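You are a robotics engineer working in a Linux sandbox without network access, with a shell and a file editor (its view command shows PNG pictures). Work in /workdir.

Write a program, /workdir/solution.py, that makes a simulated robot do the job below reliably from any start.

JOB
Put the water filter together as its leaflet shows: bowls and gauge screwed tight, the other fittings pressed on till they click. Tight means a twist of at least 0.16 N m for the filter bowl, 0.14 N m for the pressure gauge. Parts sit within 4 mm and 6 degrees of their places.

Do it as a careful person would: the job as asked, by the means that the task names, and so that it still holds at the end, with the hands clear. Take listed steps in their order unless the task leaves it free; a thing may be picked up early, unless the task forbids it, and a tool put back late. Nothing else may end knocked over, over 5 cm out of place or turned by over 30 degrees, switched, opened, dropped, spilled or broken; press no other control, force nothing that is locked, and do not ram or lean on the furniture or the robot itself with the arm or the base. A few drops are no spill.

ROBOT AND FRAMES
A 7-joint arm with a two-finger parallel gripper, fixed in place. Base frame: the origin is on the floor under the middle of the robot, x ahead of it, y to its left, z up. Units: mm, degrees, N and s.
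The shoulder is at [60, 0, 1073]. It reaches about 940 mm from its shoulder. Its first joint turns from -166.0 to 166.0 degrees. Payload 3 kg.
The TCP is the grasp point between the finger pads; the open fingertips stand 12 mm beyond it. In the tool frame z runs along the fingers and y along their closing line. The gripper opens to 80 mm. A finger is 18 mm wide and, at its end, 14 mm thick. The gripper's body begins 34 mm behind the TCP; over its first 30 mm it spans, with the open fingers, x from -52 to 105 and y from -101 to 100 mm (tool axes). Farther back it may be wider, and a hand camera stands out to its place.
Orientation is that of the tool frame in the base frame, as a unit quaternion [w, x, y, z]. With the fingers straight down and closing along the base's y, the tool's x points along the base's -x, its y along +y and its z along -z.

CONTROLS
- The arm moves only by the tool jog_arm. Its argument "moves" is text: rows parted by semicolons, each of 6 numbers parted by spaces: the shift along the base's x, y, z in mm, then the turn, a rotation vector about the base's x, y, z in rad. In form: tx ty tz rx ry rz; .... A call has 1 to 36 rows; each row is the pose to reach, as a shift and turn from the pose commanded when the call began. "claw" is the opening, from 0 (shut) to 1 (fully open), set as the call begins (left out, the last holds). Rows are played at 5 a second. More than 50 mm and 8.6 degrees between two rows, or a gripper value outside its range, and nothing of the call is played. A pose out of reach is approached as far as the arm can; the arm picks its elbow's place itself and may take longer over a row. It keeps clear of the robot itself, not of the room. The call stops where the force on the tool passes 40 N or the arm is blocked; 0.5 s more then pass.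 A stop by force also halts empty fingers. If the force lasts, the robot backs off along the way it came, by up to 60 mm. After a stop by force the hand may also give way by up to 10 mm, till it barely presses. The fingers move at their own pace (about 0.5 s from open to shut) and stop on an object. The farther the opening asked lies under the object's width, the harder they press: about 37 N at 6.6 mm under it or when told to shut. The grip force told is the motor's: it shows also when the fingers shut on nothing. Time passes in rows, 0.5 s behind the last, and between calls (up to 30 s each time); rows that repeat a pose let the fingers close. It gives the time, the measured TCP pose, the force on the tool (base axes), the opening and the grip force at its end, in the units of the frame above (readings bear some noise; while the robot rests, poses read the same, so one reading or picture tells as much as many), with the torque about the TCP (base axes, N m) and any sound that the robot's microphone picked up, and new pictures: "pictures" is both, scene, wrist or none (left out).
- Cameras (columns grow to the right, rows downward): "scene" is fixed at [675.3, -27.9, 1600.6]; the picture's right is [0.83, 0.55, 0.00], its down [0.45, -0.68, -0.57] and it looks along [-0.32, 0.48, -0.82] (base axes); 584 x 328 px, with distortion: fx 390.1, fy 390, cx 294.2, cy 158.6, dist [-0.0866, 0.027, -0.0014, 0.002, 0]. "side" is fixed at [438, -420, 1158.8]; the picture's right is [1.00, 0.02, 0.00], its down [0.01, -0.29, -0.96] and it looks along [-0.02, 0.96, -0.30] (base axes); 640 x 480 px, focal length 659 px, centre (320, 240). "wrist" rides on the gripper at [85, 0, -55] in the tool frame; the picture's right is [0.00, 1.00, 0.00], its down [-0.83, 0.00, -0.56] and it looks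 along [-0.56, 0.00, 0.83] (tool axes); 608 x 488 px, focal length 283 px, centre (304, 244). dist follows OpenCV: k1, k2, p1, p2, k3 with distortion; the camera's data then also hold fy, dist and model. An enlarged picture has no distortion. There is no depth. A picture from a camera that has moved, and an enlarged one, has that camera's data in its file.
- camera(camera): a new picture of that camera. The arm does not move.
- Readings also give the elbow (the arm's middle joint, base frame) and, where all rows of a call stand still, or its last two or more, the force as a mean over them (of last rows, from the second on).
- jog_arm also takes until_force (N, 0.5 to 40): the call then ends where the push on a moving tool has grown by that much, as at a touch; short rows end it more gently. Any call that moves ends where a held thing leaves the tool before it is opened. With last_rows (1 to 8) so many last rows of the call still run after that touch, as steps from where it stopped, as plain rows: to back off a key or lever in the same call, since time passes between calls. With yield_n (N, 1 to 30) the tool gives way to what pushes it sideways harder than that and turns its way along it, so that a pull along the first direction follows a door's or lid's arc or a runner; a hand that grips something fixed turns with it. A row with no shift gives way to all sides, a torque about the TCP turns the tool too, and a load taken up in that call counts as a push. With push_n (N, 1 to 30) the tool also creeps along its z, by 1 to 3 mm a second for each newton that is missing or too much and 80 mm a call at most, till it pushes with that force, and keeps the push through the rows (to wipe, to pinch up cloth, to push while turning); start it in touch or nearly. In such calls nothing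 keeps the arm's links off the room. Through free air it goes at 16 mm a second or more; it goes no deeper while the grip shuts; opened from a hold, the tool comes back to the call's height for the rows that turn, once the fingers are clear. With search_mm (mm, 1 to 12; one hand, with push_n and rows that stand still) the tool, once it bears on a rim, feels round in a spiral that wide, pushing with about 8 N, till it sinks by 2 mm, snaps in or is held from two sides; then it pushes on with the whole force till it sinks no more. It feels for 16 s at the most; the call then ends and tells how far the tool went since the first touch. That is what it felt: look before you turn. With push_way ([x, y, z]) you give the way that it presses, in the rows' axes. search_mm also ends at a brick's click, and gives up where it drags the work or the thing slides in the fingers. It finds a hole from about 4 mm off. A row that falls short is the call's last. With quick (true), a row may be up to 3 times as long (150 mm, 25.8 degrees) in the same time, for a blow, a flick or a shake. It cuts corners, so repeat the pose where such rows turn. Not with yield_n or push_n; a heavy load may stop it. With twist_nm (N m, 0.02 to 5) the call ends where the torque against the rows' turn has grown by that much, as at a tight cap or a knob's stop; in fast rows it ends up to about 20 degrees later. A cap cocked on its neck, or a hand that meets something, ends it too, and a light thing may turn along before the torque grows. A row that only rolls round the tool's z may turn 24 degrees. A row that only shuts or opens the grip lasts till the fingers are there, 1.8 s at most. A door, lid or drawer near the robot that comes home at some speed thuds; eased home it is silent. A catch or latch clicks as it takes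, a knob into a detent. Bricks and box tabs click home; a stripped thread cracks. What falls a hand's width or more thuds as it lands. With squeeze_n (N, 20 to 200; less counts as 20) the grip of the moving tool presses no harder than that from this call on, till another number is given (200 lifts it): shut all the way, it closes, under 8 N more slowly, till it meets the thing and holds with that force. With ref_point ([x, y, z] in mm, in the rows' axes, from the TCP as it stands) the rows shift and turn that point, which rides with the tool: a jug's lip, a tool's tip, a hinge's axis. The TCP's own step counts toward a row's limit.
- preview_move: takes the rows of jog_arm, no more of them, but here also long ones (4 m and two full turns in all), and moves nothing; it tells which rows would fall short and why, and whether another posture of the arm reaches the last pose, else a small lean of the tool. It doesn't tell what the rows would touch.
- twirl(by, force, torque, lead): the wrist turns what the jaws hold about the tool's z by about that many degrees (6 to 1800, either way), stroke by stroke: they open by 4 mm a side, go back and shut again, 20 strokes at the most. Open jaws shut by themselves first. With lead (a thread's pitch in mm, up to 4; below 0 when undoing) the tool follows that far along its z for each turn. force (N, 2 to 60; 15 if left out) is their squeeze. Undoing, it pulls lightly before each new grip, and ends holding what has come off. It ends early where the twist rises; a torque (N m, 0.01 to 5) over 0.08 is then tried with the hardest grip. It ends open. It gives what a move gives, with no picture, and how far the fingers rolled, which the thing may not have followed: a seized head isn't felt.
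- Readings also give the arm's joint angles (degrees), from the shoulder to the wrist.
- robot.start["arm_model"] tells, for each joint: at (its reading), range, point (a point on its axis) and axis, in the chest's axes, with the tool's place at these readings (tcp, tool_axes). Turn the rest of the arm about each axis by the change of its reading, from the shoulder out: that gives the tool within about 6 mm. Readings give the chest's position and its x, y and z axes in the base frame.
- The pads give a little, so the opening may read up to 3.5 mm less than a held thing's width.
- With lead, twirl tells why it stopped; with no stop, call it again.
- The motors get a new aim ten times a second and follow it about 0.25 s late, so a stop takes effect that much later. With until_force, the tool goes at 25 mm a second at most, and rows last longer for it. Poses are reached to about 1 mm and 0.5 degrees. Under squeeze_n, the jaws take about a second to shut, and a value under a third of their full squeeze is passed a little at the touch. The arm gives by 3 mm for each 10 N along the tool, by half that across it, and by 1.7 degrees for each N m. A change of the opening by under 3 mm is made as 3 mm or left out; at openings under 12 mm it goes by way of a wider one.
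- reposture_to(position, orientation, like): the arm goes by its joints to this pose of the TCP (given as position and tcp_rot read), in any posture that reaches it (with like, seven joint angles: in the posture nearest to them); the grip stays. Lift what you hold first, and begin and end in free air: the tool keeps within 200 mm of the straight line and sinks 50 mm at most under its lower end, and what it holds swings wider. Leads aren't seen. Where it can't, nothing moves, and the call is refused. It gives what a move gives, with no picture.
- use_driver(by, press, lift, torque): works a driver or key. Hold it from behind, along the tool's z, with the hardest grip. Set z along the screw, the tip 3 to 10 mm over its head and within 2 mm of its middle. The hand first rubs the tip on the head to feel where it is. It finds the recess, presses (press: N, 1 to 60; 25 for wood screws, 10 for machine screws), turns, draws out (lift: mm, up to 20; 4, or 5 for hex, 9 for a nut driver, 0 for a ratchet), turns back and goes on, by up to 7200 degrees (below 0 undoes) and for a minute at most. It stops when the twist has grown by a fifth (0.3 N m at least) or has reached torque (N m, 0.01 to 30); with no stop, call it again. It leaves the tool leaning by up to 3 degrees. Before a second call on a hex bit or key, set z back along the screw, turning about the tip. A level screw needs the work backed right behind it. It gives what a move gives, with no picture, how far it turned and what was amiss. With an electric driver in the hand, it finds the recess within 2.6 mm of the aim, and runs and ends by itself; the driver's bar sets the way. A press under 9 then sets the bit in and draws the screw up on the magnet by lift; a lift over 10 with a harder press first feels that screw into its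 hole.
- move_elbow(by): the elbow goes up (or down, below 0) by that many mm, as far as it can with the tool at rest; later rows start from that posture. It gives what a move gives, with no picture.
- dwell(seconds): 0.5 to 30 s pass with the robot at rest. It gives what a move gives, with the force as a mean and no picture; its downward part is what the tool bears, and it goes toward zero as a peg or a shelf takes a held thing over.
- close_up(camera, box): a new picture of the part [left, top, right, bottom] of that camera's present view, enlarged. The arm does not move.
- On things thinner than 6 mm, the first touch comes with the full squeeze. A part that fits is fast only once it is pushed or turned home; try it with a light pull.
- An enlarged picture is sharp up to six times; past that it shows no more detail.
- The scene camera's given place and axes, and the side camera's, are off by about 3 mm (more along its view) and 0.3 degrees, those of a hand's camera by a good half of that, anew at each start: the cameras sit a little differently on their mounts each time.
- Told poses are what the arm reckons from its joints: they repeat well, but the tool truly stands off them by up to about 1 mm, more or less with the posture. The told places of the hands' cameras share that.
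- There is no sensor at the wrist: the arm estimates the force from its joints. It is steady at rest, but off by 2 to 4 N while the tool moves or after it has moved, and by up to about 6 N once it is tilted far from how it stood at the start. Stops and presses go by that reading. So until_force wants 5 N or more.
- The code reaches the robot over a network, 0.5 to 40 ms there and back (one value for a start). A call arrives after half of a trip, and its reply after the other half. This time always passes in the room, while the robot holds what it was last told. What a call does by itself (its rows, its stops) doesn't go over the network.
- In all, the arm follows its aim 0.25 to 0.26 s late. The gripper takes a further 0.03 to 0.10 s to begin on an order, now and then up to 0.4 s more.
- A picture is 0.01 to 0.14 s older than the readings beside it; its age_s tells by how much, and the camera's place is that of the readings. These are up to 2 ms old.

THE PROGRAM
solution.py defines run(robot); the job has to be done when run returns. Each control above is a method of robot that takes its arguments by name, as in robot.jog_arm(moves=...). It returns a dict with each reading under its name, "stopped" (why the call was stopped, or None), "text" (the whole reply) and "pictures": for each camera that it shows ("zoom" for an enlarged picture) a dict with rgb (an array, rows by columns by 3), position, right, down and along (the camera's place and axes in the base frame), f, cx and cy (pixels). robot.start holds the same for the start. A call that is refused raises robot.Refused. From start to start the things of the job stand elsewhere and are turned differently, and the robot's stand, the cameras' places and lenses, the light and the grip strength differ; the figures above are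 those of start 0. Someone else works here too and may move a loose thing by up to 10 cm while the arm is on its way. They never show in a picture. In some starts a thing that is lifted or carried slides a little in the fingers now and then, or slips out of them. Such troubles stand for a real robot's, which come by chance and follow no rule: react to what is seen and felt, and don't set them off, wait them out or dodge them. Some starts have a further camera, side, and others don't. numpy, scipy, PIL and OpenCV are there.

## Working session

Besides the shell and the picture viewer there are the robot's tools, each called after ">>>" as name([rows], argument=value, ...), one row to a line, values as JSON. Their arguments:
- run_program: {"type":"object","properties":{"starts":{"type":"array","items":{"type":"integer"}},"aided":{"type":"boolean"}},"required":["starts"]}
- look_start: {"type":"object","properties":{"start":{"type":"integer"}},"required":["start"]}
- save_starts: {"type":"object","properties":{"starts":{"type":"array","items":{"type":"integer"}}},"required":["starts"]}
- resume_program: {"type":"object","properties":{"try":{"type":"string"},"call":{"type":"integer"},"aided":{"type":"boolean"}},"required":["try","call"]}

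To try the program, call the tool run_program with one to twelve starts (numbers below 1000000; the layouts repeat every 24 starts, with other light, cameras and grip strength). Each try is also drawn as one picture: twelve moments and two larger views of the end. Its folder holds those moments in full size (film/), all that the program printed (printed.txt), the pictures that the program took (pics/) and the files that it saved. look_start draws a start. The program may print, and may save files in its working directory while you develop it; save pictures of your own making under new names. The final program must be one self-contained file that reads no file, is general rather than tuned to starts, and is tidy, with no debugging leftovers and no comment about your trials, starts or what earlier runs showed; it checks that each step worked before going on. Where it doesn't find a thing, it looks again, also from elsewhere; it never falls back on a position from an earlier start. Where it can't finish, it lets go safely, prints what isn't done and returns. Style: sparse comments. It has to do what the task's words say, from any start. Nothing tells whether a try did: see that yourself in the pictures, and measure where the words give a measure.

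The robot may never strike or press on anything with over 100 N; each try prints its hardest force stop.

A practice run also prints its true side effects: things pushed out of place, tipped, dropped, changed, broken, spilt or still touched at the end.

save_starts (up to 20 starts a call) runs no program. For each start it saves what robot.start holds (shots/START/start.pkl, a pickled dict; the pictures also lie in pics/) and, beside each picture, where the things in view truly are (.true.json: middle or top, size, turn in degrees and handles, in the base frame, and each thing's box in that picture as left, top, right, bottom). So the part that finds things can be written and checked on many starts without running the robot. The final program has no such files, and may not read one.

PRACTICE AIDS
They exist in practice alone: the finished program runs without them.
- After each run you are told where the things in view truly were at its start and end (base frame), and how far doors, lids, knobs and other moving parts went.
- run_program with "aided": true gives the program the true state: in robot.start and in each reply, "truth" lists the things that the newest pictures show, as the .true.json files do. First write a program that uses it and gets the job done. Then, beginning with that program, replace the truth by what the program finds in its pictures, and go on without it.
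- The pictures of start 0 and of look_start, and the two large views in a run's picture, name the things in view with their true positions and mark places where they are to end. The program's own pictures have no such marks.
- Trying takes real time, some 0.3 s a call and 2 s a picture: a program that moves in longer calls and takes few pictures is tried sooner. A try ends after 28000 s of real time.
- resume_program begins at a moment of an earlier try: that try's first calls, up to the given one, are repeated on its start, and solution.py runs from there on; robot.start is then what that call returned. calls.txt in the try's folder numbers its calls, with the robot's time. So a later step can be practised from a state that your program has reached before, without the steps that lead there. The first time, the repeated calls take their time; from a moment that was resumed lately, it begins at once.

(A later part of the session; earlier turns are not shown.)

```bash
cd /workdir && cat prog/d_*.py prog/e_*.py prog/f_*.py
```

```text
# ---------------------------------------------------------------- the arm

class Arm:
    """The arm's kinematics, for many postures (in rad) at once."""

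    def __init__(self, start):
        model = start["arm_model"]
        self.at = np.radians(model["at"])
        self.low, self.high = np.radians(model["range"]).T + np.radians([[4], [-4]])
        self.low[3] = np.radians(38)
        self.axes = unit(np.array(model["axis"], float))
        self.points = np.array(model["point"], float) + start["chest position"]
        self.shoulder = self.points[1]
        self.mishaps = []
        self.tool = np.eye(4)
        self.tool = inv(self.forward(np.radians([start["joint angles"]]))[0][0]) @ tool_pose(start)

    def over(self, spot, height):
        """A frame in easy reach at that height over the table near the spot, its x away from the shoulder."""
        out = spot - self.shoulder[:2]
        return shift(*self.shoulder[:2], TABLE + height) @ turn(Z, heading(out)) @ shift(np.clip(norm(out), 450, 680))

    def forward(self, q):
        """The tool's poses, and the joints' points and axes."""
        R, t = np.tile(np.eye(3), (len(q), 1, 1)), np.zeros((len(q), 3))
        points, axes = [], []
        for point, axis, change in zip(self.points, self.axes, (q - self.at).T[..., None, None]):
            points.append(R @ point + t)
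            axes.append(R @ axis)
            K = np.cross(np.eye(3), axis)
            R = R @ (np.eye(3) + np.sin(change) * K + (1 - np.cos(change)) * (K @ K))
            t = points[-1] - R @ point
        return pose(R, t) @ self.tool, np.stack(points, 1), np.stack(axes, 1)

    def postures(self, tools):
        """Elbow-up postures for these tool poses, and which of them get there."""
        wrist = tools[:, :3, 3] - 207 * tools[:, :3, 2] - self.shoulder
        q = np.tile(np.radians([0, 20, 0, 110, 0, 50, 0]), (len(tools), 1))
        q[:, 0] = np.arctan2(wrist[:, 1], wrist[:, 0])
        R = (inv(self.forward(q)[0]) @ tools)[:, :3, :3]
        middle = (self.low[6] + self.high[6]) / 2
        roll = np.arctan2(R[:, 1, 0] - R[:, 0, 1], R[:, 0, 0] + R[:, 1, 1])
        q[:, 6] = (roll - middle + np.pi) % (2 * np.pi) - np.pi + middle
        for _ in range(12):
            now, points, axes = self.forward(q)
            off = np.cross(now[:, :3, :3], tools[:, :3, :3], axis=1).sum(2) / 2
            miss = np.hstack([(tools[:, :3, 3] - now[:, :3, 3]) / 300, off])
            J = np.concatenate([np.cross(axes, now[:, None, :3, 3] - points) / 300, axes], 2)
            J[:, 2] = 0
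            move = (J @ np.linalg.solve(J.transpose(0, 2, 1) @ J + 1e-3 * np.eye(6), miss[..., None]))[..., 0]
            q = np.clip(q + move / np.maximum(1, 1.5 * np.abs(move).max(1, keepdims=True)), self.low, self.high)
        return q, norm(miss, axis=1) < 0.004

    def strain(self, q):
        """A cost for joints near their limits and for a wrist that is nearly straight."""
        room = np.degrees(np.minimum(q - self.low, self.high - q))
        return (2 * np.clip(1 - room / [20, 20, 20, 25, 20, 55, 25], 0, 1) ** 2).sum(1) + (
            np.clip(np.degrees(np.abs(q[:, 4])) / 45 - 1, 0, 2) ** 2)
# ---------------------------------------------------------------- planning

FINGER_SKIN = skin(fingers(2), 7)
HAND_SKIN = np.concatenate([skin(HAND, 14), skin([post(55, -260, -165)], 28)])
LINK_SKIN = 70 * unit(np.array([(x, y, z) for x in (-1, 0, 1) for y in (-1, 0, 1) for z in (-1, 0)], float))
GAP = 10
TILTS = np.arange(-24, 24) * 7.5


def finger_skin(opening):
    return FINGER_SKIN + np.sign(FINGER_SKIN) * Y * (np.asarray(opening)[..., None, None] / 2 - 1)


def cloud(poses, points):
    """Points under each of the poses, as x, y and z of shape (poses, points)."""
    poses = np.float32(poses)
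    return np.moveaxis(poses[:, :3, :3] @ np.float32(points).swapaxes(-1, -2) + poses[:, :3, 3:], 1, 0)


class Relief:
    """The solids seen from above, grown by margins of 1.5, 3, 4.5, 7.5, 12 and 18 mm."""
    CELL = 1.5

    def __init__(self, solids):
        spans = np.array([s.frame[:2, 3] + np.outer((-1, 1), np.abs(s.frame[:2, :3]) @ s.half) for s in solids])
        self.corner = np.float32(spans.min((0, 1)) - 25)
        self.size = ((spans.max((0, 1)) + 25 - self.corner) / self.CELL).astype(int).tolist()
        top = np.zeros(self.size, np.float32)
        for solid, ((i, j), (k, m)) in zip(solids, ((spans - self.corner) / self.CELL).astype(int)):
            spots = self.corner + (np.moveaxis(np.mgrid[i:k + 1, j:m + 1], 0, -1) + 0.5) * self.CELL
            heights = 2000 - solid.entry(np.insert(spots, 2, 2000, -1), -Z)
            top[i:k + 1, j:m + 1] = np.maximum(top[i:k + 1, j:m + 1], heights)
        self.layers = []
        for cells in (1, 1, 1, 2, 3, 4):
            disc = np.uint8(np.hypot(*np.ogrid[-cells:cells + 1, -cells:cells + 1]) < cells + 0.3)
            top = cv2.dilate(top, disc) + 0.6 * cells * self.CELL
            self.layers.append(top)

    def cells(self, points):
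        i, j = (np.clip((points[k] - self.corner[k]) / self.CELL, 0, self.size[k] - 1).astype(np.int32) for k in (0, 1))
        return i * self.size[1] + j

    def margins(self, points):
        """How many of the margins each row of a cloud keeps."""
        cells, kept = self.cells(points), np.full(len(points[2]), len(self.layers))
        close = points[2] <= self.layers[-1].take(cells)
        rows, cells, heights = close.nonzero()[0], cells[close], points[2][close]
        for count, layer in reversed(list(enumerate(self.layers))):
            kept[rows[heights <= layer.take(cells)]] = count
        return kept

    def rise(self, points):
        """How far each row of a cloud has to rise to keep the widest margin."""
        return (np.maximum(self.layers[-1].take(self.cells(points)), TABLE) - points[2]).max(-1)


@dataclass(eq=False)
class Move:
    """A thing is taken at `source` and let go at `target`, to end at `rest`; `grasp` is the tool in its frame.

    The goal is "seat", "stub" or "table".
    """
    thing: Thing
    seat: Seat
    goal: str
    rest: np.ndarray
    source: np.ndarray
    target: np.ndarray
    grasp: np.ndarray
    grip: Grip
    cost: float


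def makeshift_grips(thing):
    """Level grips across a thing at any heading. It may turn as the fingers close."""
    points, grips = apply(thing.pose, skin(thing.kind.solids, 3)), []
    for solid in thing.solids:
        radius, _, half = solid.half
        spare = max(half - radius, 0)
        for along in np.linspace(-spare, spare, int(spare / 7) + 1 if half > 3 else 0):
            spot = apply(solid.frame, along * Z)
            spot[2] = max(spot[2], points[:, 2].min() + 7.5)
            for way, aside in product(range(0, 360, 15), (-5, 0, 5)):
                frame = shift(*spot) @ turn(Z, way) @ shift(aside)
                x, y, _ = apply(inv(frame), points).T
                y = y[(np.abs(x) < 11) & (np.abs(y) < 45)]
                if np.ptp(y) < 80 - GAP:
                    cost = np.ptp(y) / 10 + abs(aside) / 5 + norm(spot - thing.middle) / 30
                    frame = inv(thing.pose) @ frame @ shift(y=(y.min() + y.max()) / 2)
                    grips.append(Grip(frame, np.ptp(y), cost, give=np.ptp(y) - 5))
    return grips


class Planner:
    """Chooses how to take and place the things of one kind, coming from above."""

    def __init__(self, arm, kind, held=None):
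        self.arm, self.kind, self.held = arm, kind, held
        series = [(grip, grip.frame @ turn(Y, TILTS) @ DOWN @ shift(z=-back),
                   grip.cost + (back > 3) * (0.5 if grip.width < 45 else 2))
                  for grip in kind.grips for back in (3, 7)]
        if held:
            series.append((held.grip, held.grasp @ turn(Y, TILTS), 0))
        choices = [(grip, grasp, cost) for grip, grasps, cost in series for grasp in grasps]
        self.grips, self.grasps, self.prior = map(np.array, zip(*choices))
        self.widths = np.array([grip.width for grip in self.grips])

    def costs(self, tools, openings, T, relief, among=True):
        """The cost of each tool pose at the thing that stands at T, and the postures."""
        lean, slope = angle(tools[..., :3, 2], -Z), np.abs(90 - angle(tools[..., :3, 1], Z))
        openings = np.broadcast_to(openings, lean.shape)
        live = np.nonzero((lean < 92) & (slope < 20) & among)
        cost, q = np.full(lean.shape, np.inf), np.zeros(lean.shape + (7,))
        own = Relief(Thing(self.kind, T).solids)
        for batch in np.array_split(np.transpose(live), len(live[0]) // 200 + 1):
            batch = tuple(batch.T)
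            cost[batch] = self.crowding(tools[batch], openings[batch], relief, own)
        live = cost < np.inf
        q[live], reached = self.arm.postures(tools[live])
        joints = self.arm.forward(q[live])[1]
        links = np.concatenate([joints[:, 4:5] + share * (joints[:, 3:4] - joints[:, 4:5]) + LINK_SKIN
                                for share in (0, 0.2, 0.4)], 1)
        cost[live] += np.where(reached & (relief.rise(links.transpose(2, 0, 1)) < 0), self.arm.strain(q[live]), np.inf)
        for mishap in self.arm.mishaps:
            cost += 2 * ((norm(tools[..., :2, 3] - mishap[:2, 3], axis=-1) < 25)
                         & (np.abs(tools[..., :3, :3] - mishap[:3, :3]).max((-1, -2)) < 0.2))
        return cost + (lean / 45) ** 2 + (slope / 10) ** 2, q

    def crowding(self, tools, openings, relief, own):
        tips = cloud(tools, finger_skin(openings))
        cost = np.array([np.inf, 6, 2, 0.7, 0.2, 0, 0])[relief.margins(tips)]
        # A finger has room under the spout's arch.
        cost[(own.margins(tips) == 0) & (self.kind is not SPOUT) | (tips[2].min(1) < TABLE + 1.5)] = np.inf
        free = cost < np.inf
        body = cloud(tools[free], HAND_SKIN)
        cost[free] += (np.array([np.inf, np.inf, np.inf, 3, 1, 0.3, 0])[relief.margins(body)]
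                       + np.array([np.inf, np.inf, 2, 0.5, 0, 0, 0])[own.margins(body)]
                       + np.interp(body[2].min(1) - TABLE, (4, 15), (2, 0), left=np.inf))
        return cost

    def options(self, T, relief, among=True):
        """For each grasp of the thing at T its least cost, and the equivalent pose that has it."""
        poses = T @ self.kind.symmetries
        cost = self.costs(poses[:, None] @ self.grasps, self.widths + GAP, T, relief, among)[0]
        return cost.min(0), poses[cost.argmin(0)]

    def ease(self, T, relief):
        """The cost of the best grasp of the thing at T."""
        cost = (self.options(T, relief, self.prior < 0.1)[0] + self.prior).min()
        return cost if cost < 2 else (self.options(T, relief)[0] + self.prior).min()

    def askew(self, cost, poses):
        """The options when a squat thing may also be left leaning a little, to right itself."""
        index, steps = np.arange(len(cost)), np.arange(-3, 4)[:, None]
        other = index - index % len(TILTS) + (index + steps) % len(TILTS)
        total = cost[other] + np.array([4, 1, 0.5, 0])[3 - np.abs(steps)]
        other = other[total.argmin(0), index]
        return total.min(0), poses[other] @ self.grasps[other] @ inv(self.grasps)

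    def move(self, thing, seat, goal, relief, stops=(), straight=True):
        """The first move of the cheapest way to the goal, straight or by some of the stops (name, pose)."""
        if self.held:
            take, sources = np.full(len(self.grasps), np.inf), np.broadcast_to(thing.pose, self.grasps.shape)
            take[-len(TILTS) // 2] = 0
        else:
            take, sources = self.options(thing.pose, relief)
        exact = np.array([grip.exact for grip in self.grips])
        finish, targets = self.options(goal, relief, exact & (bool(stops) | (take < np.inf)))
        finish += (angle((targets @ self.grasps)[:, :3, 2], -Z) / 35) ** 2
        ways = [(finish if straight else finish + np.inf, targets, ("seat" if seat else "table", goal))]
        if stops:
            leave = [self.options(T, relief) for _, T in stops]
            arrive = [self.askew(*option) if name == "table" and self.kind.is_squat else option
                      for (name, _), option in zip(stops, leave)]
            leave_cost, arrive_cost = (np.array([cost for cost, _ in side]) for side in (leave, arrive))
            onward = finish if straight else np.minimum(finish, 20)
            for _ in range(4):
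                through = arrive_cost + (leave_cost + self.prior + onward).min(1, keepdims=True) + 3
                onward = np.minimum(onward, through.min(0))
            ways += zip(through, (poses for _, poses in arrive), stops)
        total = take + self.prior + np.array([way[0] for way in ways])
        way, k = np.unravel_index(total.argmin(), total.shape)
        return Move(thing, seat, *ways[way][2], sources[k], ways[way][1][k], self.grasps[k], self.grips[k],
                    total[way, k])

    def stroke(self, T, depth, relief):
        """The best grasp for screwing the thing at T down: cost, first tool pose, degrees and grip."""
        step = 7.5
        tools = (T @ turn(Z, -np.arange(48) * step))[:, None] @ self.grasps
        steep = angle(self.grasps[:, :3, 2], -Z) < 50
        (high, q), (low, _) = (self.costs(level @ tools, self.widths + GAP, level @ T, relief, steep)
                               for level in shift(z=[0, -depth]))
        cost = worst = np.maximum(high, low) + self.prior
        best = (np.inf, None, 0, None)
        for n in range(1, 17):
            wraps = np.abs(np.roll(q[..., 6], -n, 0) - np.roll(q[..., 6], 1 - n, 0)) > 1
            worst = np.maximum(worst, np.where(wraps, np.inf, np.roll(cost, -n, 0)))
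            first, k = np.unravel_index(worst.argmin(), worst.shape)
            total = worst[first, k] + 20 / n
            if total < best[0]:
                best = (total, tools[first, k], n * step, self.grips[k])
        return best
# ---------------------------------------------------------------- moving and looking

def paced(path, mm, degrees):
    """Poses along a path, no farther apart than that."""
    path = np.array(path)
    far, turned = apart(path[1:], path[:-1])
    along = np.r_[0, np.cumsum(np.maximum(far / mm, turned / degrees) + 1e-6)]
    marks = np.linspace(0, along[-1], int(along[-1] + 1.99))[1:]
    return list(pose(Slerp(along, Rotation.from_matrix(path[:, :3, :3]))(marks).as_matrix(),
                     np.stack([np.interp(marks, along, path[:, k, 3]) for k in range(3)], 1)))


class Hand:
    def __init__(self, robot):
        self.robot, self.reading, self.arm = robot, robot.start, Arm(robot.start)
        self.aim, self.offset, self.gain, self.heard = self.pose, np.zeros(3), np.ones(3), ""

    @property
    def pose(self):
        return tool_pose(self.reading)

    @property
    def width(self):
        return self.reading["width"]

    def call(self, control, **arguments):
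        try:
            self.reading = {**self.reading, **getattr(self.robot, control)(**arguments)}
        except self.robot.Refused as refusal:
            raise Trouble(f"refused: {refusal}") from None
        self.heard += "".join(line for line in self.reading["text"].splitlines() if "heard" in line)
        return self.reading["stopped"]

    def moves(self, poses):
        """The poses as rows, with turns that count on past half a circle."""
        rows, last = [], np.zeros(3)
        for T in poses:
            short = rotvec(T[:3, :3] @ self.aim[:3, :3].T)
            last = min(short, short - 2 * np.pi * unit(short), key=lambda vector: norm(vector - last))
            rows.append(" ".join(f"{value:.4f}" for value in (*(T - self.aim)[:3, 3], *last)))
        return "; ".join(rows)

    def can_play(self, poses):
        self.call("preview_move", moves=self.moves(poses[::-1 - len(poses) // 36][::-1]))
        return "fall short" not in self.reading["text"]

    def play(self, poses, **options):
        """Goes through the poses, one a row. Tells whether a touch, twist or search that was asked for ended it."""
        for first in range(0, len(poses), 36):
            rows = poses[first:first + 36]
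            stopped = self.call("jog_arm", moves=self.moves(rows), **options)
            far, turned = apart(self.pose, rows[-1])
            # Under a load the arm stands off its aim and comes back to it later.
            adrift = (far > 1.2 or turned > 1) and not options.keys() & {"claw", "twist_nm"}
            self.aim = self.pose if stopped or adrift else rows[-1]
            if "push_n" in options:
                return "two sides" in (stopped or "")
            if stopped and "asked" in stopped:
                return True
            if stopped:
                raise Trouble(stopped)
            if "out of reach" in self.reading["text"] and (far > 4 or turned > 3):
                raise FellShort("the arm fell short")
        return False

    def rise(self, mm, back=0):
        """Backs off along the fingers, then rises."""
        clear = self.aim @ shift(z=-back)
        self.play(paced([self.aim, clear, shift(z=mm) @ clear], 20, 7))

    def unwind(self):
        """Rises as far as the joints allow, and takes a plain posture high over the table."""
        with suppress(FellShort):
            self.rise(max(0, TABLE + 330 - self.aim[2, 3]))
        goals = self.arm.over(self.aim[:2, 3], 380) @ turn(Z, [-60, 0, 60, 120, 180]) @ DOWN
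        postures = np.degrees(self.arm.postures(goals)[0])
        for k in np.argsort(np.abs(postures[:, 6] - self.reading["joint angles"][6])):
            with suppress(Trouble):
                self.call("reposture_to", position=goals[k, :3, 3].tolist(), like=postures[k].tolist(),
                          orientation=np.roll(Rotation.from_matrix(goals[k, :3, :3]).as_quat(), 1).tolist())
                break
        self.aim = self.pose

    def descend(self, goal, mm, force):
        """Goes across to stand over the goal, then down till a touch. Tells how high above it that was."""
        above = shift(z=self.aim[2, 3] - goal[2, 3]) @ goal
        self.play(paced([self.aim, above], 5, 2) + paced([above, goal], mm, 2), until_force=force)
        return self.pose[2, 3] - goal[2, 3]

    def stay(self, rows, **options):
        self.play([self.aim] * rows, **options)

    def open(self, opening):
        self.stay(1, claw=min(opening, 80) / 80)

    def release(self, width):
        """Opens around a fixed thing, and rocks a pad free if it has caught on that."""
        self.open(width + GAP)
        if norm(self.reading["ft_force"][:2]) > 4:
            self.open(width + GAP / 2)
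            self.play(list(self.aim @ turn(X, [1.5, 3, 3, 1.5, 0, -1.5, -3, -3, -1.5, 0, 0])))
            self.open(width + GAP)

    def close(self, squeeze):
        self.stay(4, claw=0, squeeze_n=squeeze)

    def push(self, force, rows=8, **options):
        return self.play([self.aim] * rows, push_n=force, push_way=[0, 0, -1], **options)

    def skin(self, load=()):
        return np.concatenate([HAND_SKIN, finger_skin(self.width), np.reshape(load, (-1, 3))])

    def way_to(self, goal, relief, load, floor):
        """A way to the goal, or to as far above it as keeps off the relief and `floor` mm over the table."""
        posture = self.arm.postures(goal[None])[0][0]
        now = np.radians(self.reading["joint angles"])
        path = self.arm.forward(np.linspace(now, posture, int(np.abs(posture - now).max() / 0.02) + 2))[0]
        path[0], path[-1] = self.aim, goal
        points = cloud(path, self.skin(load))
        rise = np.maximum(relief.rise(points) + 10, TABLE + floor - points[2].min(1))
        level = maximum_filter1d(path[:, 2, 3] + np.maximum(rise, 0), 7)
        path[:, 2, 3] = np.minimum(np.maximum.accumulate(level), np.maximum.accumulate(level[::-1])[::-1])
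        return paced([self.aim, path[0]], 30, 7) + [path[0]] + paced(path, 40, 7)

    def travel(self, *whither):
        if not self.can_play(self.way_to(*whither)):
            self.unwind()
        self.play(self.way_to(*whither))

    def look(self, box=None):
        self.stay(2, pictures="none" if box else "wrist")
        if box:
            self.call("close_up", camera="wrist", box=box)
        picture = self.reading["pictures"]["zoom" if box else "wrist"]
        return View(picture, self.pose, self.width, self.offset, self.gain)

    def calibrate(self):
        """Takes the camera's colour cast and its true place from the open fingers."""
        self.open(80)
        view = self.look([114, 250, 494, 488])
        gain = white_gain(view, self.width)
        view.rgb *= gain
        offset, score = camera_offset(view, self.width)
        self.gain = self.gain * gain
        if score > 0.5:
            self.offset = self.offset + offset
        return score > 0.5
```

```bash
cd /workdir && cat prog/g_*.py
```

```text
# ---------------------------------------------------------------- what stands where

def assembly(seats):
    """The base's shape with these seats filled."""
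    return replace(BASE, details=BASE.details + [s.moved(seat.place) for seat in seats for s in seat.kind.solids])


def swivels(thing):
    """The thing's pose and, where a nozzle is all that shows its heading, two more beside it."""
    pivot = shift(*thing.pose[:3, 3])
    return pivot @ turn(Z, (0, 25, -25) if thing.kind is ELBOW else (0,)) @ inv(pivot) @ thing.pose


class World:
    """The things as last seen, and the seats that are done."""

    def __init__(self, arm):
        self.arm, self.things, self.done = arm, [], []
        self.base = self.site = self.ground = None

    def of(self, *kinds):
        return [thing for thing in self.things if thing.kind in kinds]

    def wanted(self, kind):
        return kind.count - len(self.of(kind)) - sum(seat.kind is kind for seat in self.done)

    def solids(self, but=()):
        return [solid for thing in self.things if thing not in but for solid in thing.solids]

    def relief(self, but=(), more=()):
        return Relief([block((0, 0, 0), (1, 1, 1)), *self.solids(but), *more])

    def reach(self, spots):
        return norm(spots[..., :2] - self.arm.shoulder[:2], axis=-1)

    def around(self, middle, radius, reach=950):
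        """The test for spots that lie in a circle, off the robot's stand and within that reach."""
        return lambda spots: ((norm(spots - middle, axis=1) < radius)
                              & (self.reach(spots) > 250) & (self.reach(spots) < reach))

    def inside(self, spot):
        """How far a spot lies inside the part of the table on which the things first stood."""
        return cv2.pointPolygonTest(self.ground, (float(spot[0]), float(spot[1])), True)

    def open_seats(self):
        """The seats of the leaflet's present step that may be filled next."""
        step = next(([seat for seat in step if seat not in self.done] for step in STEPS
                     if not set(step) <= set(self.done)), [])
        return [seat for seat in step if seat.kind.count == 1 or seat is step[0]]

    def start_of(self, seat):
        return self.base.pose @ seat.place @ shift(z=seat.thread)

    def finish(self, thing):
        self.things.remove(thing)
        self.done.append(thing.seat)
        self.base.kind, self.base.doubts = assembly(self.done), 0

    def put(self, thing, T):
        if thing is self.base:
            for rider in self.things:
                if rider.seat:
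                    rider.pose = T @ inv(thing.pose) @ rider.pose
        thing.pose = T

    def follow(self, thing, views):
        """Refits a thing. Tells whether the views bear it out; None if they show too little of its place."""
        others = self.solids([thing])
        if judge(thing.kind, thing.pose, views, others)[2] < 0.15:
            return None
        T, score = best_fit(thing.kind, swivels(thing), views, others, 6)
        if score < (0.4 if apart(T, thing.pose)[0] > 3 else 0.2):
            return False
        self.put(thing, T)
        return True

    def hiders(self, kind, but=()):
        return self.solids([*but, *self.of(HOLDER) * (kind is SPOUT)])

    def refind(self, thing, views):
        """Searches around the place of a thing that may have shifted or tipped."""
        found = detect(thing.kind, 1, views, self.hiders(thing.kind, [thing]),
                       self.around(thing.middle[:2], 130 * thing.doubts), swivels(thing), thorough=thing.doubts > 2)
        if found:
            thing.pose = found[0].pose
        return bool(found)

    def is_there(self, thing, views):
        if thing.seat:
            return thing.doubts < 2
        return self.refind(thing, views) if thing.doubts else self.follow(thing, views) is not False

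    def search(self, kind, views, region, thorough=False):
        found = True
        while found and self.wanted(kind) > 0:
            found = detect(kind, self.wanted(kind), views, self.hiders(kind), region, thorough=thorough)
            self.things += found
            if kind is SPOUT and found and found[0].pose[2, 2] > 0.9:
                self.things = [thing for thing in self.things if thing.kind is not HOLDER]
                self.things.append(Thing(HOLDER, found[0].pose @ inv(SPOUT.rests[0])))

    def search_seat(self, seat, views):
        """Looks whether a missing part has fallen onto its post."""
        if self.wanted(seat.kind) > 0:
            starts = self.start_of(seat) @ turn(Z, np.arange(1 if seat.kind.is_round else 12) * 30)
            T, score = best_fit(seat.kind, starts, views, self.solids(), 6, (0.7, 0.7, 4, 0.5, 0.5, 20), starts[0])
            if score > 0.42:
                self.things.append(Thing(seat.kind, starts[0] if seat.turns else T, seat))

    def find_base(self, views):
        if self.base and self.follow(self.base, views) is not False:
            return True
        others = self.solids([thing for thing in self.things if thing.seat or thing is self.base])
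        found = detect(assembly(self.done), 1, views, others, self.around(self.arm.shoulder[:2], 1100))
        if found and self.base:
            self.put(self.base, found[0].pose)
        elif found:
            self.base = found[0]
            self.things += found
        return bool(found)

    def take_stock(self, views, held, thorough):
        """Forgets the loose things that have gone, and searches around the base for what is missing."""
        middle, first = self.base.pose[:2, 3], self.ground is None
        if first:
            self.search(LEAFLET, views, self.around(middle + 450 * unit(middle - self.arm.shoulder[:2]), 700, np.inf))
        gone = [thing for thing in self.of(*LIDS, *PARTS) if thing is not held and not self.is_there(thing, views)]
        self.things = [thing for thing in self.things if thing not in gone]
        for kind in [lid for lid in LIDS if first or any(thing.kind is lid for thing in gone)] + PARTS:
            self.search(kind, views, self.around(middle, 520))
        if first:
            self.ground = cv2.convexHull(np.float32(
                [thing.pose[:2, 3] if thing.kind is LEAFLET else thing.middle[:2] for thing in self.things]))
        elif thorough:
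            for seat in self.open_seats():
                self.search_seat(seat, views)
            for kind in PARTS:
                self.search(kind, views, self.around(middle, 520), thorough=True)

    def free_spots(self, thing):
        """A few spots on the table with room around them, in easy reach."""
        low, high = self.ground.min((0, 1)), self.ground.max((0, 1))
        spots = np.mgrid[low[0]:high[0]:15, low[1]:high[1]:15].reshape(2, -1).T
        inside = np.array([self.inside(spot) for spot in spots])
        spots, inside = spots[inside > 10], inside[inside > 10]
        points = np.concatenate([s.surface(15) for s in self.solids([thing]) + Thing(assembly(SEATS), self.site).solids])
        tall = np.clip((points[:, 2] - TABLE - 30) * 0.4, 0, 30)
        room = np.array([(norm(points[:, :2] - spot, axis=1) - tall).min() for spot in spots])
        for due in set(self.of(*(seat.kind for seat in self.open_seats()))) - {thing}:
            room = np.minimum(room, np.maximum(norm(spots - due.middle[:2], axis=1) - 70, room - 25))
        merit = np.minimum(room, np.minimum(inside + 35, 80))
        merit -= 0.25 * np.maximum(0, np.abs(self.reach(spots) - 600) - 70)
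        chosen = []
        for _ in range(2):
            chosen.append(spots[merit.argmax()])
            merit[norm(spots - chosen[-1], axis=1) < 90] = -np.inf
        return chosen

    def stops(self, thing, seat, relief):
        """Poses in which a thing may be left on its way: on the table, or loosely on its stub."""
        kind = thing.kind
        rests = kind.rests[1:] if kind is SPOUT else [
            rest for rest in kind.rests if rest[2, 2] > -0.9 or thing.pose[2, 2] < -0.9]
        stops = [("table", shift(*spot, TABLE) @ turn(Z, way) @ shift(*-apply(rest, kind.middle)[:2]) @ rest)
                 for spot in self.free_spots(thing) for rest in rests
                 for way in range(0, 1 if kind.is_round and abs(rest[2, 2]) > 0.9 else 360, 30)]
        if kind is SPOUT and seat in self.open_seats():
            stops += [("stub", self.start_of(seat) @ shift(z=2) @ turn(Z, way)) for way in range(0, 360, 15)]
        return [(name, T) for name, T in stops
                if relief.margins(cloud(shift(z=[24 * (name == "stub")]) @ T, kind.skin))[0] > 3]

    def route(self, thing, seat, straight=True, held=None):
        planner, relief = Planner(self.arm, thing.kind, held), self.relief([thing])
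        move = planner.move(thing, seat, self.start_of(seat), relief, straight=straight)
        if move.cost > 5.5 and (held or planner.ease(thing.pose, relief) < np.inf):
            move = planner.move(thing, seat, self.start_of(seat), relief, self.stops(thing, seat, relief), straight)
        return move

    def set_aside(self, thing):
        seat = next(seat for seat in SEATS if seat.kind is thing.kind and seat not in self.done)
        return self.route(thing, seat, straight=False)

    def unblocking(self, cases, kind=None):
        """Moves that take a part out of the hand's way to a thing at some pose, the most helpful first."""
        blockers = []
        for thing, T in cases:
            planner = Planner(self.arm, kind or thing.kind)
            near = [other for other in self.of(*PARTS) if other is not thing and norm(other.middle - T[:3, 3]) < 250]

            def ease(gone):
                return min(planner.ease(T, self.relief([thing, *gone])), 20)

            now, free = ease([]), ease(near)
            for other in near * bool(free + 1 < now):
                gain = max(now - ease([other]), (ease(set(near) - {other}) - free) / 2)
                blockers += [(norm(other.middle - T[:3, 3]) / 100 - gain, other)] * bool(gain > 0.3)
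        for _, other in sorted(blockers, key=lambda entry: entry[0]):
            yield self.set_aside(other)

    def fetching(self, things):
        """Moves that bring a part that no usual grip gets at to where there is room."""
        for thing in things:
            usual, relief = Planner(self.arm, thing.kind), self.relief([thing])
            if usual.ease(thing.pose, relief) < np.inf:
                continue
            kind = replace(thing.kind, grips=makeshift_grips(thing), is_round=False)
            foot = shift(*-thing.middle[:2], -apply(thing.pose, thing.kind.skin)[:, 2].min()) @ thing.pose
            rests = shift(*self.free_spots(thing)[0], TABLE) @ turn(Z, np.arange(12) * 30) @ foot
            if Planner(self.arm, kind).ease(thing.pose, relief) < np.inf:
                for rest in sorted(rests, key=lambda T: usual.ease(T, relief)):
                    yield Planner(self.arm, kind).move(thing, None, rest, relief)
            yield from self.unblocking([(thing, thing.pose)], kind)

    def shut_in_by(self, move):
        """The loose parts that would be hard to take once this move's seat is filled."""
        loose = self.of(*PARTS)
        now, then = self.relief(loose), self.relief(loose, Thing(move.thing.kind, move.target).solids)
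        for thing in loose:
            if thing is not move.thing and norm(thing.middle[:2] - move.target[:2, 3]) < 330:
                planner = Planner(self.arm, thing.kind)
                cost = planner.ease(thing.pose, then)
                if cost > 4 and cost >= planner.ease(thing.pose, now) + 1:
                    yield thing

    def askance(self, poses):
        """By how many degrees the base's front faces away from the robot."""
        return angle(poses[..., :2, 1], poses[..., :2, 3] - self.arm.shoulder[:2])

    def hemmed_in(self, parts, site):
        """Those of the parts that are hard to take with the base at this site."""
        relief = self.relief([self.base, *self.of(*PARTS)], Thing(BASE, site).solids)
        return (part for part in parts if Planner(self.arm, part.kind).ease(part.pose, relief) > 7.5)

    def siting(self):
        """Moves toward a site at which the bare base faces the robot and leaves room to take every part."""
        base, parts = self.base, self.of(*PARTS)
        backward = bool(self.askance(base.pose) > 100)
        stuck = set(self.hemmed_in(parts, base.pose)) - set(self.hemmed_in(parts, shift(z=-100) @ base.pose))
        if not (backward or stuck):
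            return
        x, y, way = np.mgrid[-140:141:20, -140:141:20, -30:31:10].reshape(3, -1)
        sites = shift(x, y) @ base.pose @ turn(Z, 180 * backward + way)
        points = cloud(sites, BASE.skin)
        covers = {part: Relief(part.solids).margins(points) < 5 for part in parts}
        cost = (np.abs(self.reach(sites[:, :3, 3]) - 640) / 100 + np.hypot(x, y) / 200 + self.askance(sites) / 60
                + sum(covers.values()) + np.where(self.relief([base, *parts]).margins(points) < 6, np.inf, 0))
        for spout in self.of(SPOUT):
            cost += np.maximum(0, 190 - norm(sites[:, :2, 3] - spout.middle[:2], axis=1)) / 30
        for k in np.argsort(cost)[:min(400, np.isfinite(cost).sum())]:
            if not any(self.hemmed_in(stuck, sites[k])):
                self.site = sites[k]
                in_the_way = [part for part in parts if covers[part][k]]
                yield from map(self.set_aside, in_the_way)
                if not in_the_way:
                    yield Planner(self.arm, BASE).move(base, None, sites[k], self.relief([base]))
                return

    def moves(self):
        """What could be done next, in the order of preference."""
        if not self.done:
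            yield from self.siting()
        self.site = self.base.pose
        due = sorted(((thing, seat) for seat in self.open_seats() for thing in self.of(seat.kind)),
                     key=lambda pair: -pair[0].pose[2, 2])
        routes = []
        for thing, seat in due:
            routes.append(self.route(thing, seat))
            if routes[-1].cost < 1.5:
                break
        for move in sorted(routes, key=lambda move: move.cost)[:1]:
            if move.cost < np.inf and move.goal == "seat" and not move.thing.kind.is_squat:
                for thing in self.shut_in_by(move):
                    yield self.set_aside(thing)
                    yield from self.unblocking([(thing, thing.pose)])
                    yield from self.fetching([thing])
            yield move
        yield from self.unblocking([(thing, T) for thing, seat in due for T in (thing.pose, self.start_of(seat))])
        yield from self.fetching([thing for thing, _ in due])

    def next_move(self):
        return next((move for move in self.moves() if move.cost < np.inf), None)
```

```bash
cd /workdir && cat prog/h_*.py; cat dev/log.py dev/drop.py dev/fetch.py
```

```text
# ---------------------------------------------------------------- the job

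ON_POST = (0.7, 0.7, 4, 0.5, 0.5, 5)
FAST = (0.7, 0.7, 0.5, 0.5, 0.5, 10)
SURVEY = np.array([(-70, 230), (-70, -190), (-130, 10)])


class Job:
    def __init__(self, robot):
        self.hand = Hand(robot)
        self.world = World(self.hand.arm)
        self.held = self.placed = self.vantage = None
        self.upset, self.troubles, self.flaws = False, 0, []
        self.chance = np.random.default_rng(0)
        scene = robot.start["pictures"]["scene"]
        eye, along = np.array(scene["position"]), np.array(scene["along"])
        self.search_at = (eye + along * (TABLE - eye[2]) / along[2])[:2]

    def travel(self, goal, floor=40):
        but, load = [], ()
        if self.held:
            but, load = [self.held.thing], apply(inv(self.held.grasp), self.held.thing.kind.skin)
        self.hand.travel(goal, self.world.relief(but), load, floor)

    def look(self):
        view = self.hand.look()
        if self.held:
            self.held.thing.pose = self.hand.pose @ inv(self.held.grasp)
        return view

    def look_down(self, spot):
        camera = self.hand.arm.over(spot, 460) @ turn(Z, 165) @ turn(Y, 34) @ DOWN
        self.travel(camera @ shift(-85, 0, 55), floor=150 if self.held else 300)
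        return self.look()

    def look_across(self, tool):
        """A picture with the hand at that place, turned a quarter to the easier side."""
        arm = self.hand.arm
        poses = pose(rotation(np.outer((-1, 1), Z) * np.pi / 2) @ tool[:3, :3], tool[:3, 3])
        q, reached = arm.postures(poses)
        self.travel(poses[np.where(reached, arm.strain(q), np.inf).argmin()])
        return self.look()

    def survey(self):
        """Looks over the table from above, from other places after each trouble, and takes stock."""
        hand, world = self.hand, self.world
        jitter = self.chance.normal(0, 40 * np.clip(self.troubles - 1, 0, 2), (4, 2))
        if world.ground is None and not hand.calibrate():
            self.look_down(self.search_at + jitter[3])
            hand.calibrate()
        views = [self.look_down(self.search_at + jitter[3])]
        middle = world.base.pose[:2, 3] if world.find_base(views) else self.search_at
        out = unit(middle - hand.arm.shoulder[:2])
        views += [self.look_down(middle + spot) for spot in (SURVEY + jitter[:3]) @ [out, (-out[1], out[0])]]
        if not world.find_base(views):
            raise Trouble("the base isn't to be seen")
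        if world.ground is None:
            gain = neck_gain(views, world.base)
            hand.gain = hand.gain * gain
            for view in views:
                view.rgb *= gain
        world.take_stock(views, self.held and self.held.thing, thorough=self.troubles > 1)
        missing = [kind.name for kind in PARTS if world.wanted(kind) > 0]
        if missing and self.troubles < 3:
            raise Trouble("not to be seen: " + ", ".join(missing))
        self.search_at = None
        if self.held and self.held.seat:
            self.reroute(straight=self.held.goal == "seat" and self.troubles % 2 == 1)

    def reroute(self, straight):
        move = self.world.route(self.held.thing, self.held.seat, straight, self.held)
        if move.cost < np.inf:
            self.held = move

    def confirm(self, thing, views):
        """Refits a thing. What two surveys have borne out is believed."""
        if self.world.follow(thing, views) is False and thing.doubts < 2:
            raise thing.trouble("isn't where it was")

    def check_room(self, tool, thing):
        points = cloud(shift(z=[2]) @ tool, self.hand.skin())
        if not self.world.relief([thing]).margins(points)[0]:
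            raise Trouble(f"no room for the hand at the {thing.kind.name}")

    def hover(self, thing, tool, opening):
        """Brings the hand over a thing, and gives `tool` anew for where the thing is then seen."""
        hand, world = self.hand, self.world
        grasp = inv(thing.pose) @ tool
        hand.open(opening)
        above = shift(z=max(60, Relief(thing.solids).rise(cloud(tool[None], hand.skin()))[0])) @ tool
        views = [self.look_across(above)] if thing.kind is SPOUT else []
        self.travel(above)
        if hand.pose[2, 3] > above[2, 3] + 20 and hand.descend(above, 5, 10) > 5:
            raise Trouble("something is in the hand's way")
        views.append(self.look())
        if thing.seat:
            self.confirm(world.base, views)
        if not thing.seat or thing.kind is SPOUT:
            self.confirm(thing, views)
        self.check_room(thing.pose @ grasp, thing)
        return thing.pose @ grasp

    def straddle(self, thing, tool, width):
        tool = self.hover(thing, tool, width + GAP)
        if self.hand.descend(tool, 5, 8) > 2:
            raise thing.trouble("doesn't fit between the fingers")
        return tool

    def grip(self, thing, grip, squeeze=60):
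        self.hand.close(20 if thing.kind is SEAL else squeeze)
        if not -grip.give < self.hand.width - grip.width < 3:
            self.hand.open(grip.width + GAP)
            raise thing.trouble("wasn't caught")

    def let_go(self, width, back=0):
        self.held = None
        self.hand.release(width)
        self.hand.rise(60, back)

    def set_down(self, thing, T):
        """Notes a thing as left on the table, to be looked for there."""
        thing.pose, thing.seat, thing.doubts, self.search_at = T, None, 1, T[:2, 3]

    def set_home(self, thing):
        """Notes a thing as fitted, to be inspected from just above the hand's place."""
        self.placed, self.vantage = thing, inv(self.world.base.pose) @ shift(z=60) @ self.hand.aim

    def take(self, move):
        tool = self.straddle(move.thing, move.source @ move.grasp, move.grip.width)
        self.grip(move.thing, move.grip)
        off = inv(tool) @ self.hand.pose
        move.grasp = move.grasp @ shift(off[0, 3], 0, off[2, 3]) @ turn(Y, np.degrees(rotvec(off[:3, :3])[1]))
        self.held, move.thing.seat = move, None

    def lower(self, tool, force=10):
        """Lowers the held thing till it bears, feeling for its post if it comes down beside that."""
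        hand, seat = self.hand, self.held.seat
        for _ in range(3):
            if hand.descend(shift(z=-2) @ tool, 3, 6) < 6 or hand.push(force, search_mm=5):
                return
            if hand.pose[2, 3] - tool[2, 3] < (seat.lead_in - seat.thread) / 2:
                return
            tool = shift(*(hand.pose - tool)[:2, 3]) @ tool
        # A bowl may hang in its thread by now, so the screwing has to tell.
        if seat.kind is not BOWL:
            raise Trouble(f"the {seat.kind.name} doesn't go on")

    def press(self):
        hand = self.hand
        for force in (10, 17, 24, 30, 30):
            if "snap" not in hand.heard:
                hand.push(force)
        hand.push(2, rows=5)
        if "snap" not in hand.heard:
            raise Trouble(f"the {self.held.thing.kind.name} doesn't click")

    def deliver(self):
        hand, world, move = self.hand, self.world, self.held
        thing, seat, on_table = move.thing, move.seat, move.goal == "table"
        height = 30 if on_table else seat.lead_in - seat.thread + 10
        base = world.base.pose
        self.travel(shift(z=height) @ move.target @ move.grasp)
        for last in (False, True):
            if not on_table:
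                self.confirm(world.base, [self.look()])
            moved = UPRIGHT if on_table else world.base.pose @ inv(base)
            tool = moved @ move.target @ move.grasp
            self.check_room(tool, thing)
            if last or hand.pose[2, 3] < tool[2, 3] + height + 25:
                break
            if hand.descend(shift(z=height) @ tool, 5, 8) > 5:
                raise Trouble(f"the {thing.kind.name} met something")
        hand.heard = ""
        if on_table:
            if hand.descend(shift(z=-3) @ tool, 3, 6) > 20:
                raise Trouble(f"the {thing.kind.name} met something")
            self.set_down(thing, move.rest)
        elif move.goal == "stub":
            self.lower(shift(z=5) @ tool, force=4)
        else:
            self.lower(tool)
            if seat.clicks:
                self.press()
            if not seat.turns:
                self.set_home(thing)
        if not on_table:
            thing.pose, thing.seat, thing.turned, thing.doubts = moved @ move.rest, seat, 0, 0
        self.let_go(move.grip.width, back=35 * (move.goal == "stub"))

    def screw(self, thing):
        """Turns a thing down stroke by stroke, slowly near the end, till it resists two grips in a row."""
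        hand, seat = self.hand, thing.seat
        cost, first, span, grip = Planner(hand.arm, thing.kind).stroke(
            thing.pose, seat.thread, self.world.relief([thing]))
        if cost == np.inf:
            raise Trouble(f"no room to turn the {thing.kind.name}")
        first = self.straddle(thing, first, grip.width)
        axis, full, stops, gone = shift(*thing.pose[:3, 3]), 360 * seat.turns, 0, 0

        def helix(degrees, lead):
            depth = seat.thread * (min(thing.turned, full - 60) + lead) / full
            return list(axis @ shift(z=-depth) @ turn(Z, -degrees) @ inv(axis) @ first)

        while stops < 2:
            if thing.turned > 2 * full:
                thing.seat = None
                raise thing.trouble("doesn't tighten")
            if gone:
                hand.release(grip.width)
                hand.play(helix(np.linspace(gone, 0, int(gone / 7.5) + 2)[1:], 0))
            self.grip(thing, grip, 25 if thing.kind is BOWL else 30)
            fast = np.clip(full - 60 - thing.turned, 0, span) * (not stops)
            angles = np.r_[np.arange(0, fast, 7.5), np.arange(fast, span, 1.5), span][1:]
            stopped = hand.play(helix(angles, angles + 60), twist_nm=0.45)
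            gone = apart(hand.pose, first)[1]
            stops = (stops + 1 if gone < 10 else 1) if stopped else 0
            thing.turned += gone
        self.set_home(thing)
        self.let_go(grip.width)

    def inspect(self, thing):
        """Looks whether a thing sits in its place."""
        world, seat = self.world, thing.seat
        if apart(self.hand.pose, world.base.pose @ self.vantage)[0] > 10:
            self.travel(world.base.pose @ self.vantage)
        views = [self.look()]
        self.confirm(world.base, views)
        others, place = world.solids([thing]), world.base.pose @ seat.place
        thing.pose, fast = place, seat.clicks or seat.turns
        T, score = best_fit(thing.kind, swivels(thing), views, others, 6, FAST if fast else ON_POST, place)
        shown = judge(thing.kind, T, views, others)[2] > 0.3
        self.placed = None
        if shown and not fast and (score < 0.2 or T[2, 3] > place[2, 3] + 4):
            thing.pose, thing.seat = T, seat if score >= 0.2 else None
            raise thing.trouble("isn't in its place")
        if score > 0.5 and not thing.kind.is_round and apart(T, place)[1] > 6:
            self.flaws.append(f"{thing.kind.name} (clicked on askew)")
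        world.finish(thing)

    def recover(self):
        """Gets the hand clear after a trouble, and has the table surveyed."""
        hand, move = self.hand, self.held
        self.upset, self.troubles = False, self.troubles + 1
        if self.search_at is None:
            self.search_at = hand.pose[:2, 3]
            hand.arm.mishaps.append(hand.pose)
        hand.stay(3)
        if move and hand.width < move.grip.width - move.grip.give - 1:
            self.held = None
            if move.thing is self.world.base:
                move.thing.pose = move.source
            else:
                self.world.things.remove(move.thing)
        if not self.held:
            hand.release(hand.width)
        hand.unwind()

    def advance(self):
        world = self.world
        waiting = [thing for thing in world.things if thing.seat and thing.seat.turns]
        if self.upset:
            self.recover()
        elif self.search_at is not None:
            self.survey()
        elif self.held:
            self.deliver()
        elif self.placed:
            self.inspect(self.placed)
        elif waiting:
            self.screw(waiting[0])
        else:
            move = world.next_move()
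            if move is None:
                raise Trouble(f"no way to fit the {world.open_seats()[0].kind.name}")
            self.take(move)

    def fill_seat(self):
        """Works till one more seat is done, and tells whether that came about."""
        done, self.troubles = len(self.world.done), 0
        for _ in range(60):
            try:
                self.advance()
            except Trouble as trouble:
                print("Looking again:", trouble)
                self.upset = True
            if len(self.world.done) > done or self.troubles > 10:
                break
        return len(self.world.done) > done

    def withdraw(self):
        """Sets down what is still held, and clears the hand."""
        hand = self.hand
        with suppress(Trouble):
            if self.held and self.held.seat:
                self.reroute(straight=False)
                self.deliver()
        with suppress(Trouble):
            if self.held:
                hand.descend(shift(z=TABLE - hand.pose[2, 3]) @ hand.pose, 5, 6)
            self.let_go(hand.width)
            hand.unwind()


def run(robot):
    job = Job(robot)
    while job.world.open_seats() and job.fill_seat():
        pass
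    job.withdraw()
    left = job.flaws + [seat.kind.name for seat in SEATS if seat not in job.world.done]
    print("Not done: " + ", ".join(left) if left else "The filter is put together.")
import pickle, time, sys, traceback
np.set_printoptions(precision=1, suppress=True, linewidth=200)
ALL = [BASE, LEAFLET, HOLDER, *LIDS, *PARTS]
LOG, NCALL, JOB, STATES, LOOKS, RESUME = open("log.txt", "w"), [0], [None], [], [], None
def log(*a): print(*a, file=LOG, flush=True)
def kidx(k): return 0 if k.name == "filter base" else ALL.index(k)
def snapshot(job):
    w, m = job.world, job.held
    return dict(call=NCALL[0], things=[(kidx(t.kind), t.pose.copy(), SEATS.index(t.seat) if t.seat else None, t.turned, t.doubts) for t in w.things],
        placed=job.placed and w.things.index(job.placed), vantage=job.vantage, upset=job.upset,
        done=[SEATS.index(s) for s in w.done], ground=w.ground, offset=job.hand.offset, gain=job.hand.gain, search_at=job.search_at, troubles=job.troubles,
        arm=job.hand.arm.__dict__, held=m and (w.things.index(m.thing) if m.thing in w.things else None, SEATS.index(m.seat) if m.seat else None, m.goal, m.rest, m.source, m.target, m.grasp, m.grip.__dict__, m.cost))
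def restore(job, s):
    w = job.world
    w.things = [Thing(ALL[k], T, None if i is None else SEATS[i], *x) for k, T, i, *x in s["things"]]
    w.done = [SEATS[i] for i in s["done"]]; w.ground = s["ground"]
    w.base = next((t for t in w.things if t.kind is BASE), None)
    if w.base: w.base.kind = assembly(w.done); w.site = w.base.pose
    job.placed, job.vantage, job.upset = s.get('placed') and w.things[s['placed']], s.get('vantage'), s.get('upset', False)
    job.hand.offset, job.hand.gain, job.search_at, job.troubles = s["offset"], s["gain"], s["search_at"], s["troubles"]
    if s["held"] and s["held"][0] is not None:
        i, seat, goal, rest, source, target, grasp, g, cost = s["held"]; t = w.things[i]
        job.held = Move(t, None if seat is None else SEATS[seat], goal, rest, source, target, grasp, t.kind.grips[g] if isinstance(g, int) else Grip(**g), cost)
CENTRE = {"filter base": (0,0,40), "seal": (0,0,6), "filter bowl": (0,0,66), "spout": (29.75,0,73), "inlet elbow": (7,0,16)}
def versus(thing):
    truth = JOB[0].hand.reading.get("truth") or []
    c = apply(thing.pose, CENTRE.get(thing.kind.name, thing.kind.middle))
    ts = [t for t in truth if thing.kind.name in t["name"]]
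    if not ts: return ""
    t = min(ts, key=lambda t: norm(c - t["centre"]))
    return f"err {c - t['centre']} tilt {angle(thing.pose[:3,2], Z):.1f}/{t['tilt']} yaw {heading(thing.pose[:2,0]):.1f}/{t['yaw']}"
def wrap(cls, name, before=None, after=None):
    f = getattr(cls, name)
    def g(self, *a, **k):
        x = before(self, *a, **k) if before else None
        r = f(self, *a, **k)
        if after: after(self, r, x, *a, **k)
        return r
    setattr(cls, name, g)
def after_call(h, r, x, control, **k):
    NCALL[0] += 1; d = h.reading
    if control == "preview_move":
        if "short" in d["text"]: log("  PREVIEW", d["text"][:150])
        return
    opts = {a: (round(b, 2) if isinstance(b, float) else b) for a, b in k.items() if a not in ("moves", "push_way", "box")}
    extra = [l for l in d["text"].splitlines() if "heard" in l or "felt" in l or "search" in l]
    log(f"    #{NCALL[0]} t{d['time']} n{k.get('moves', '').count(';') + 1} {opts} p{d['position']} F{d['ft_force']} Tz{d['wrist_torque'][2]} w{d['width']} g{d['grip_force']:.0f} q{[round(v) for v in d['joint angles']]}", (r or "")[:110], *extra)
wrap(Hand, "call", after=after_call)
def after_look(h, view, x, box=None):
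    if not box:
        d = dict(view.__dict__); d.pop("fingers"); d["rgb"] = np.uint8(np.clip(view.rgb, 0, 255)); d["opening"] = h.width
        pickle.dump(dict(view=d, state=snapshot(JOB[0]), truth=h.reading.get("truth")), open(f"look{NCALL[0]:04d}.pkl", "wb"))
wrap(Hand, "look", after=after_look)
def after_follow(w, r, T, thing, views):
    s = judge(thing.kind, thing.pose, views, w.solids([thing]))
    if r is False or len(views) == 1: log(f"  follow {thing.kind.name} {r} score {s[0]:.2f} share {s[2]:.2f} moved {thing.pose[:3,3] - T[:3,3]} {apart(T, thing.pose)[1]:.1f}", versus(thing))
wrap(World, "follow", lambda w, thing, views: thing.pose, after_follow)
wrap(Job, "lower", lambda job, tool, **k: (setattr(job.held.thing, "pose", job.hand.pose @ inv(job.held.grasp)), log("  in hand:", versus(job.held.thing))))
def lean_of(T): return int(angle(-T[:3, 2], Z))
def before_take(job, m): log(f"take {m.thing.kind.name} at {m.thing.middle} -> {m.goal} cost {m.cost:.1f} lean {lean_of(m.source @ m.grasp)},{lean_of(m.target @ m.grasp)} grip {m.thing.kind.grips.index(m.grip) if m.grip in m.thing.kind.grips else 'MAKESHIFT %.0f' % m.grip.width}")
wrap(Job, "take", before_take)
wrap(World, "refind", lambda w, t, v: t.pose, lambda w, r, T, t, v: log(f"  refind {t.kind.name} {r} doubts {t.doubts} moved {t.pose[:3,3] - T[:3,3]} {apart(T, t.pose)[1]:.1f}", versus(t)))
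wrap(Job, "screw", lambda job, t: log("screw", t.kind.name), lambda job, r, x, t: log(f"  screwed {t.turned:.0f}"))
wrap(Job, "deliver", lambda job: log("deliver", job.held.thing.kind.name, job.held.goal))
wrap(Job, "survey", lambda job: log("survey"), lambda job, r, x: log("  missing", [k.name for k in PARTS if job.world.wanted(k) > 0], "leaflets", len(job.world.of(LEAFLET))))
_print = print
def print(*a, **k):
    _print(*a, **k)
    if not k: log("TROUBLE" if "again" in a[0] else "PRINT", *a[1:] or a)
def before_advance(job):
    STATES.append(snapshot(job)); pickle.dump(STATES, open("states.pkl", "wb")); log(f"[{len(STATES) - 1}] call {NCALL[0]} cpu {time.process_time():.0f}")
wrap(Job, "advance", before_advance)
_init = Job.__init__
def init(job, robot):
    JOB[0] = job
    if RESUME is None: return _init(job, robot)
    s = pickle.loads(RESUME); NCALL[0] = s["call"]
    def arm_init(a, start): a.__dict__.update(s["arm"])
    Arm.__init__ = arm_init; Hand.calibrate = lambda h: True
    robot.start["pictures"] = {"scene": dict(position=[0, 0, 2000], along=[0, 0, -1])}
    _init(job, robot); restore(job, s)
Job.__init__ = init

_best_fit = best_fit
def best_fit(kind, starts, views, others, *how):
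    R, score = _best_fit(kind, starts, views, others, *how)
    if len(how) > 1:
        T, spread, frame = starts[0], how[1], how[2]
        s = judge(kind, R, views, others); d = inv(frame) @ R @ inv(T) @ frame; hand = False
        log(f"  fit {'hand' if hand else 'seat'} {kind.name} score {judge(kind, T, views, others)[0]:.2f}>{score:.2f} share {s[2]:.2f} by {d[:3,3]} {np.degrees(rotvec(d[:3,:3]))}", "" if hand else versus(Thing(kind, R)))
    return R, score
# provoked drops, development only
DROP_P, _rng = 0.22, [None]
_travel, _play = Job.travel, Hand.play
def travel(job, goal, floor=40):
    if _rng[0] is None: _rng[0] = np.random.default_rng(int(abs(job.hand.offset[0] * 1e6)) % 100000)
    job.hand.drop = bool(job.held and job.held.thing is not job.world.base and job.search_at is None and _rng[0].random() < DROP_P)
    _travel(job, goal, floor)
def play(hand, poses, **options):
    if getattr(hand, "drop", False):
        hand.drop = False
        k = int(min(len(poses) - 1, 2 + _rng[0].exponential(5)))
        _play(hand, poses[:k]); _play(hand, poses[k:k + 2], claw=min(1, (hand.width + 8) / 80)); hand.stay(2); hand.stay(2, claw=0)
        raise Trouble(f"PROVOKED drop of {JOB[0].held.thing.kind.name} at row {k}/{len(poses)} z {hand.pose[2,3] - TABLE:.0f}")
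    return _play(hand, poses, **options)
Job.travel, Hand.play = travel, play
# forced makeshift grips, development only
_next, _fetched, _frng = World.next_move, set(), np.random.default_rng(1)
def next_move(w):
    m = _next(w)
    if m and m.thing is not w.base and m.thing not in _fetched and m.thing.pose[2, 2] < 0.9:
        t = m.thing; _fetched.add(t); relief = w.relief([t]); grips = makeshift_grips(t)
        foot = shift(*-t.middle[:2], -apply(t.pose, t.kind.skin)[:, 2].min()) @ t.pose
        for _ in range(8):
            kind = replace(t.kind, grips=[grips[_frng.integers(len(grips))]], is_round=False)
            f = min((Planner(w.arm, kind).move(t, None, T, relief) for T in shift(*w.free_spots(t)[0], TABLE) @ turn(Z, np.arange(6) * 60) @ foot), key=lambda f: f.cost)
            if f.cost - f.grip.cost < 5: return f
    return m
World.next_move = next_move
```

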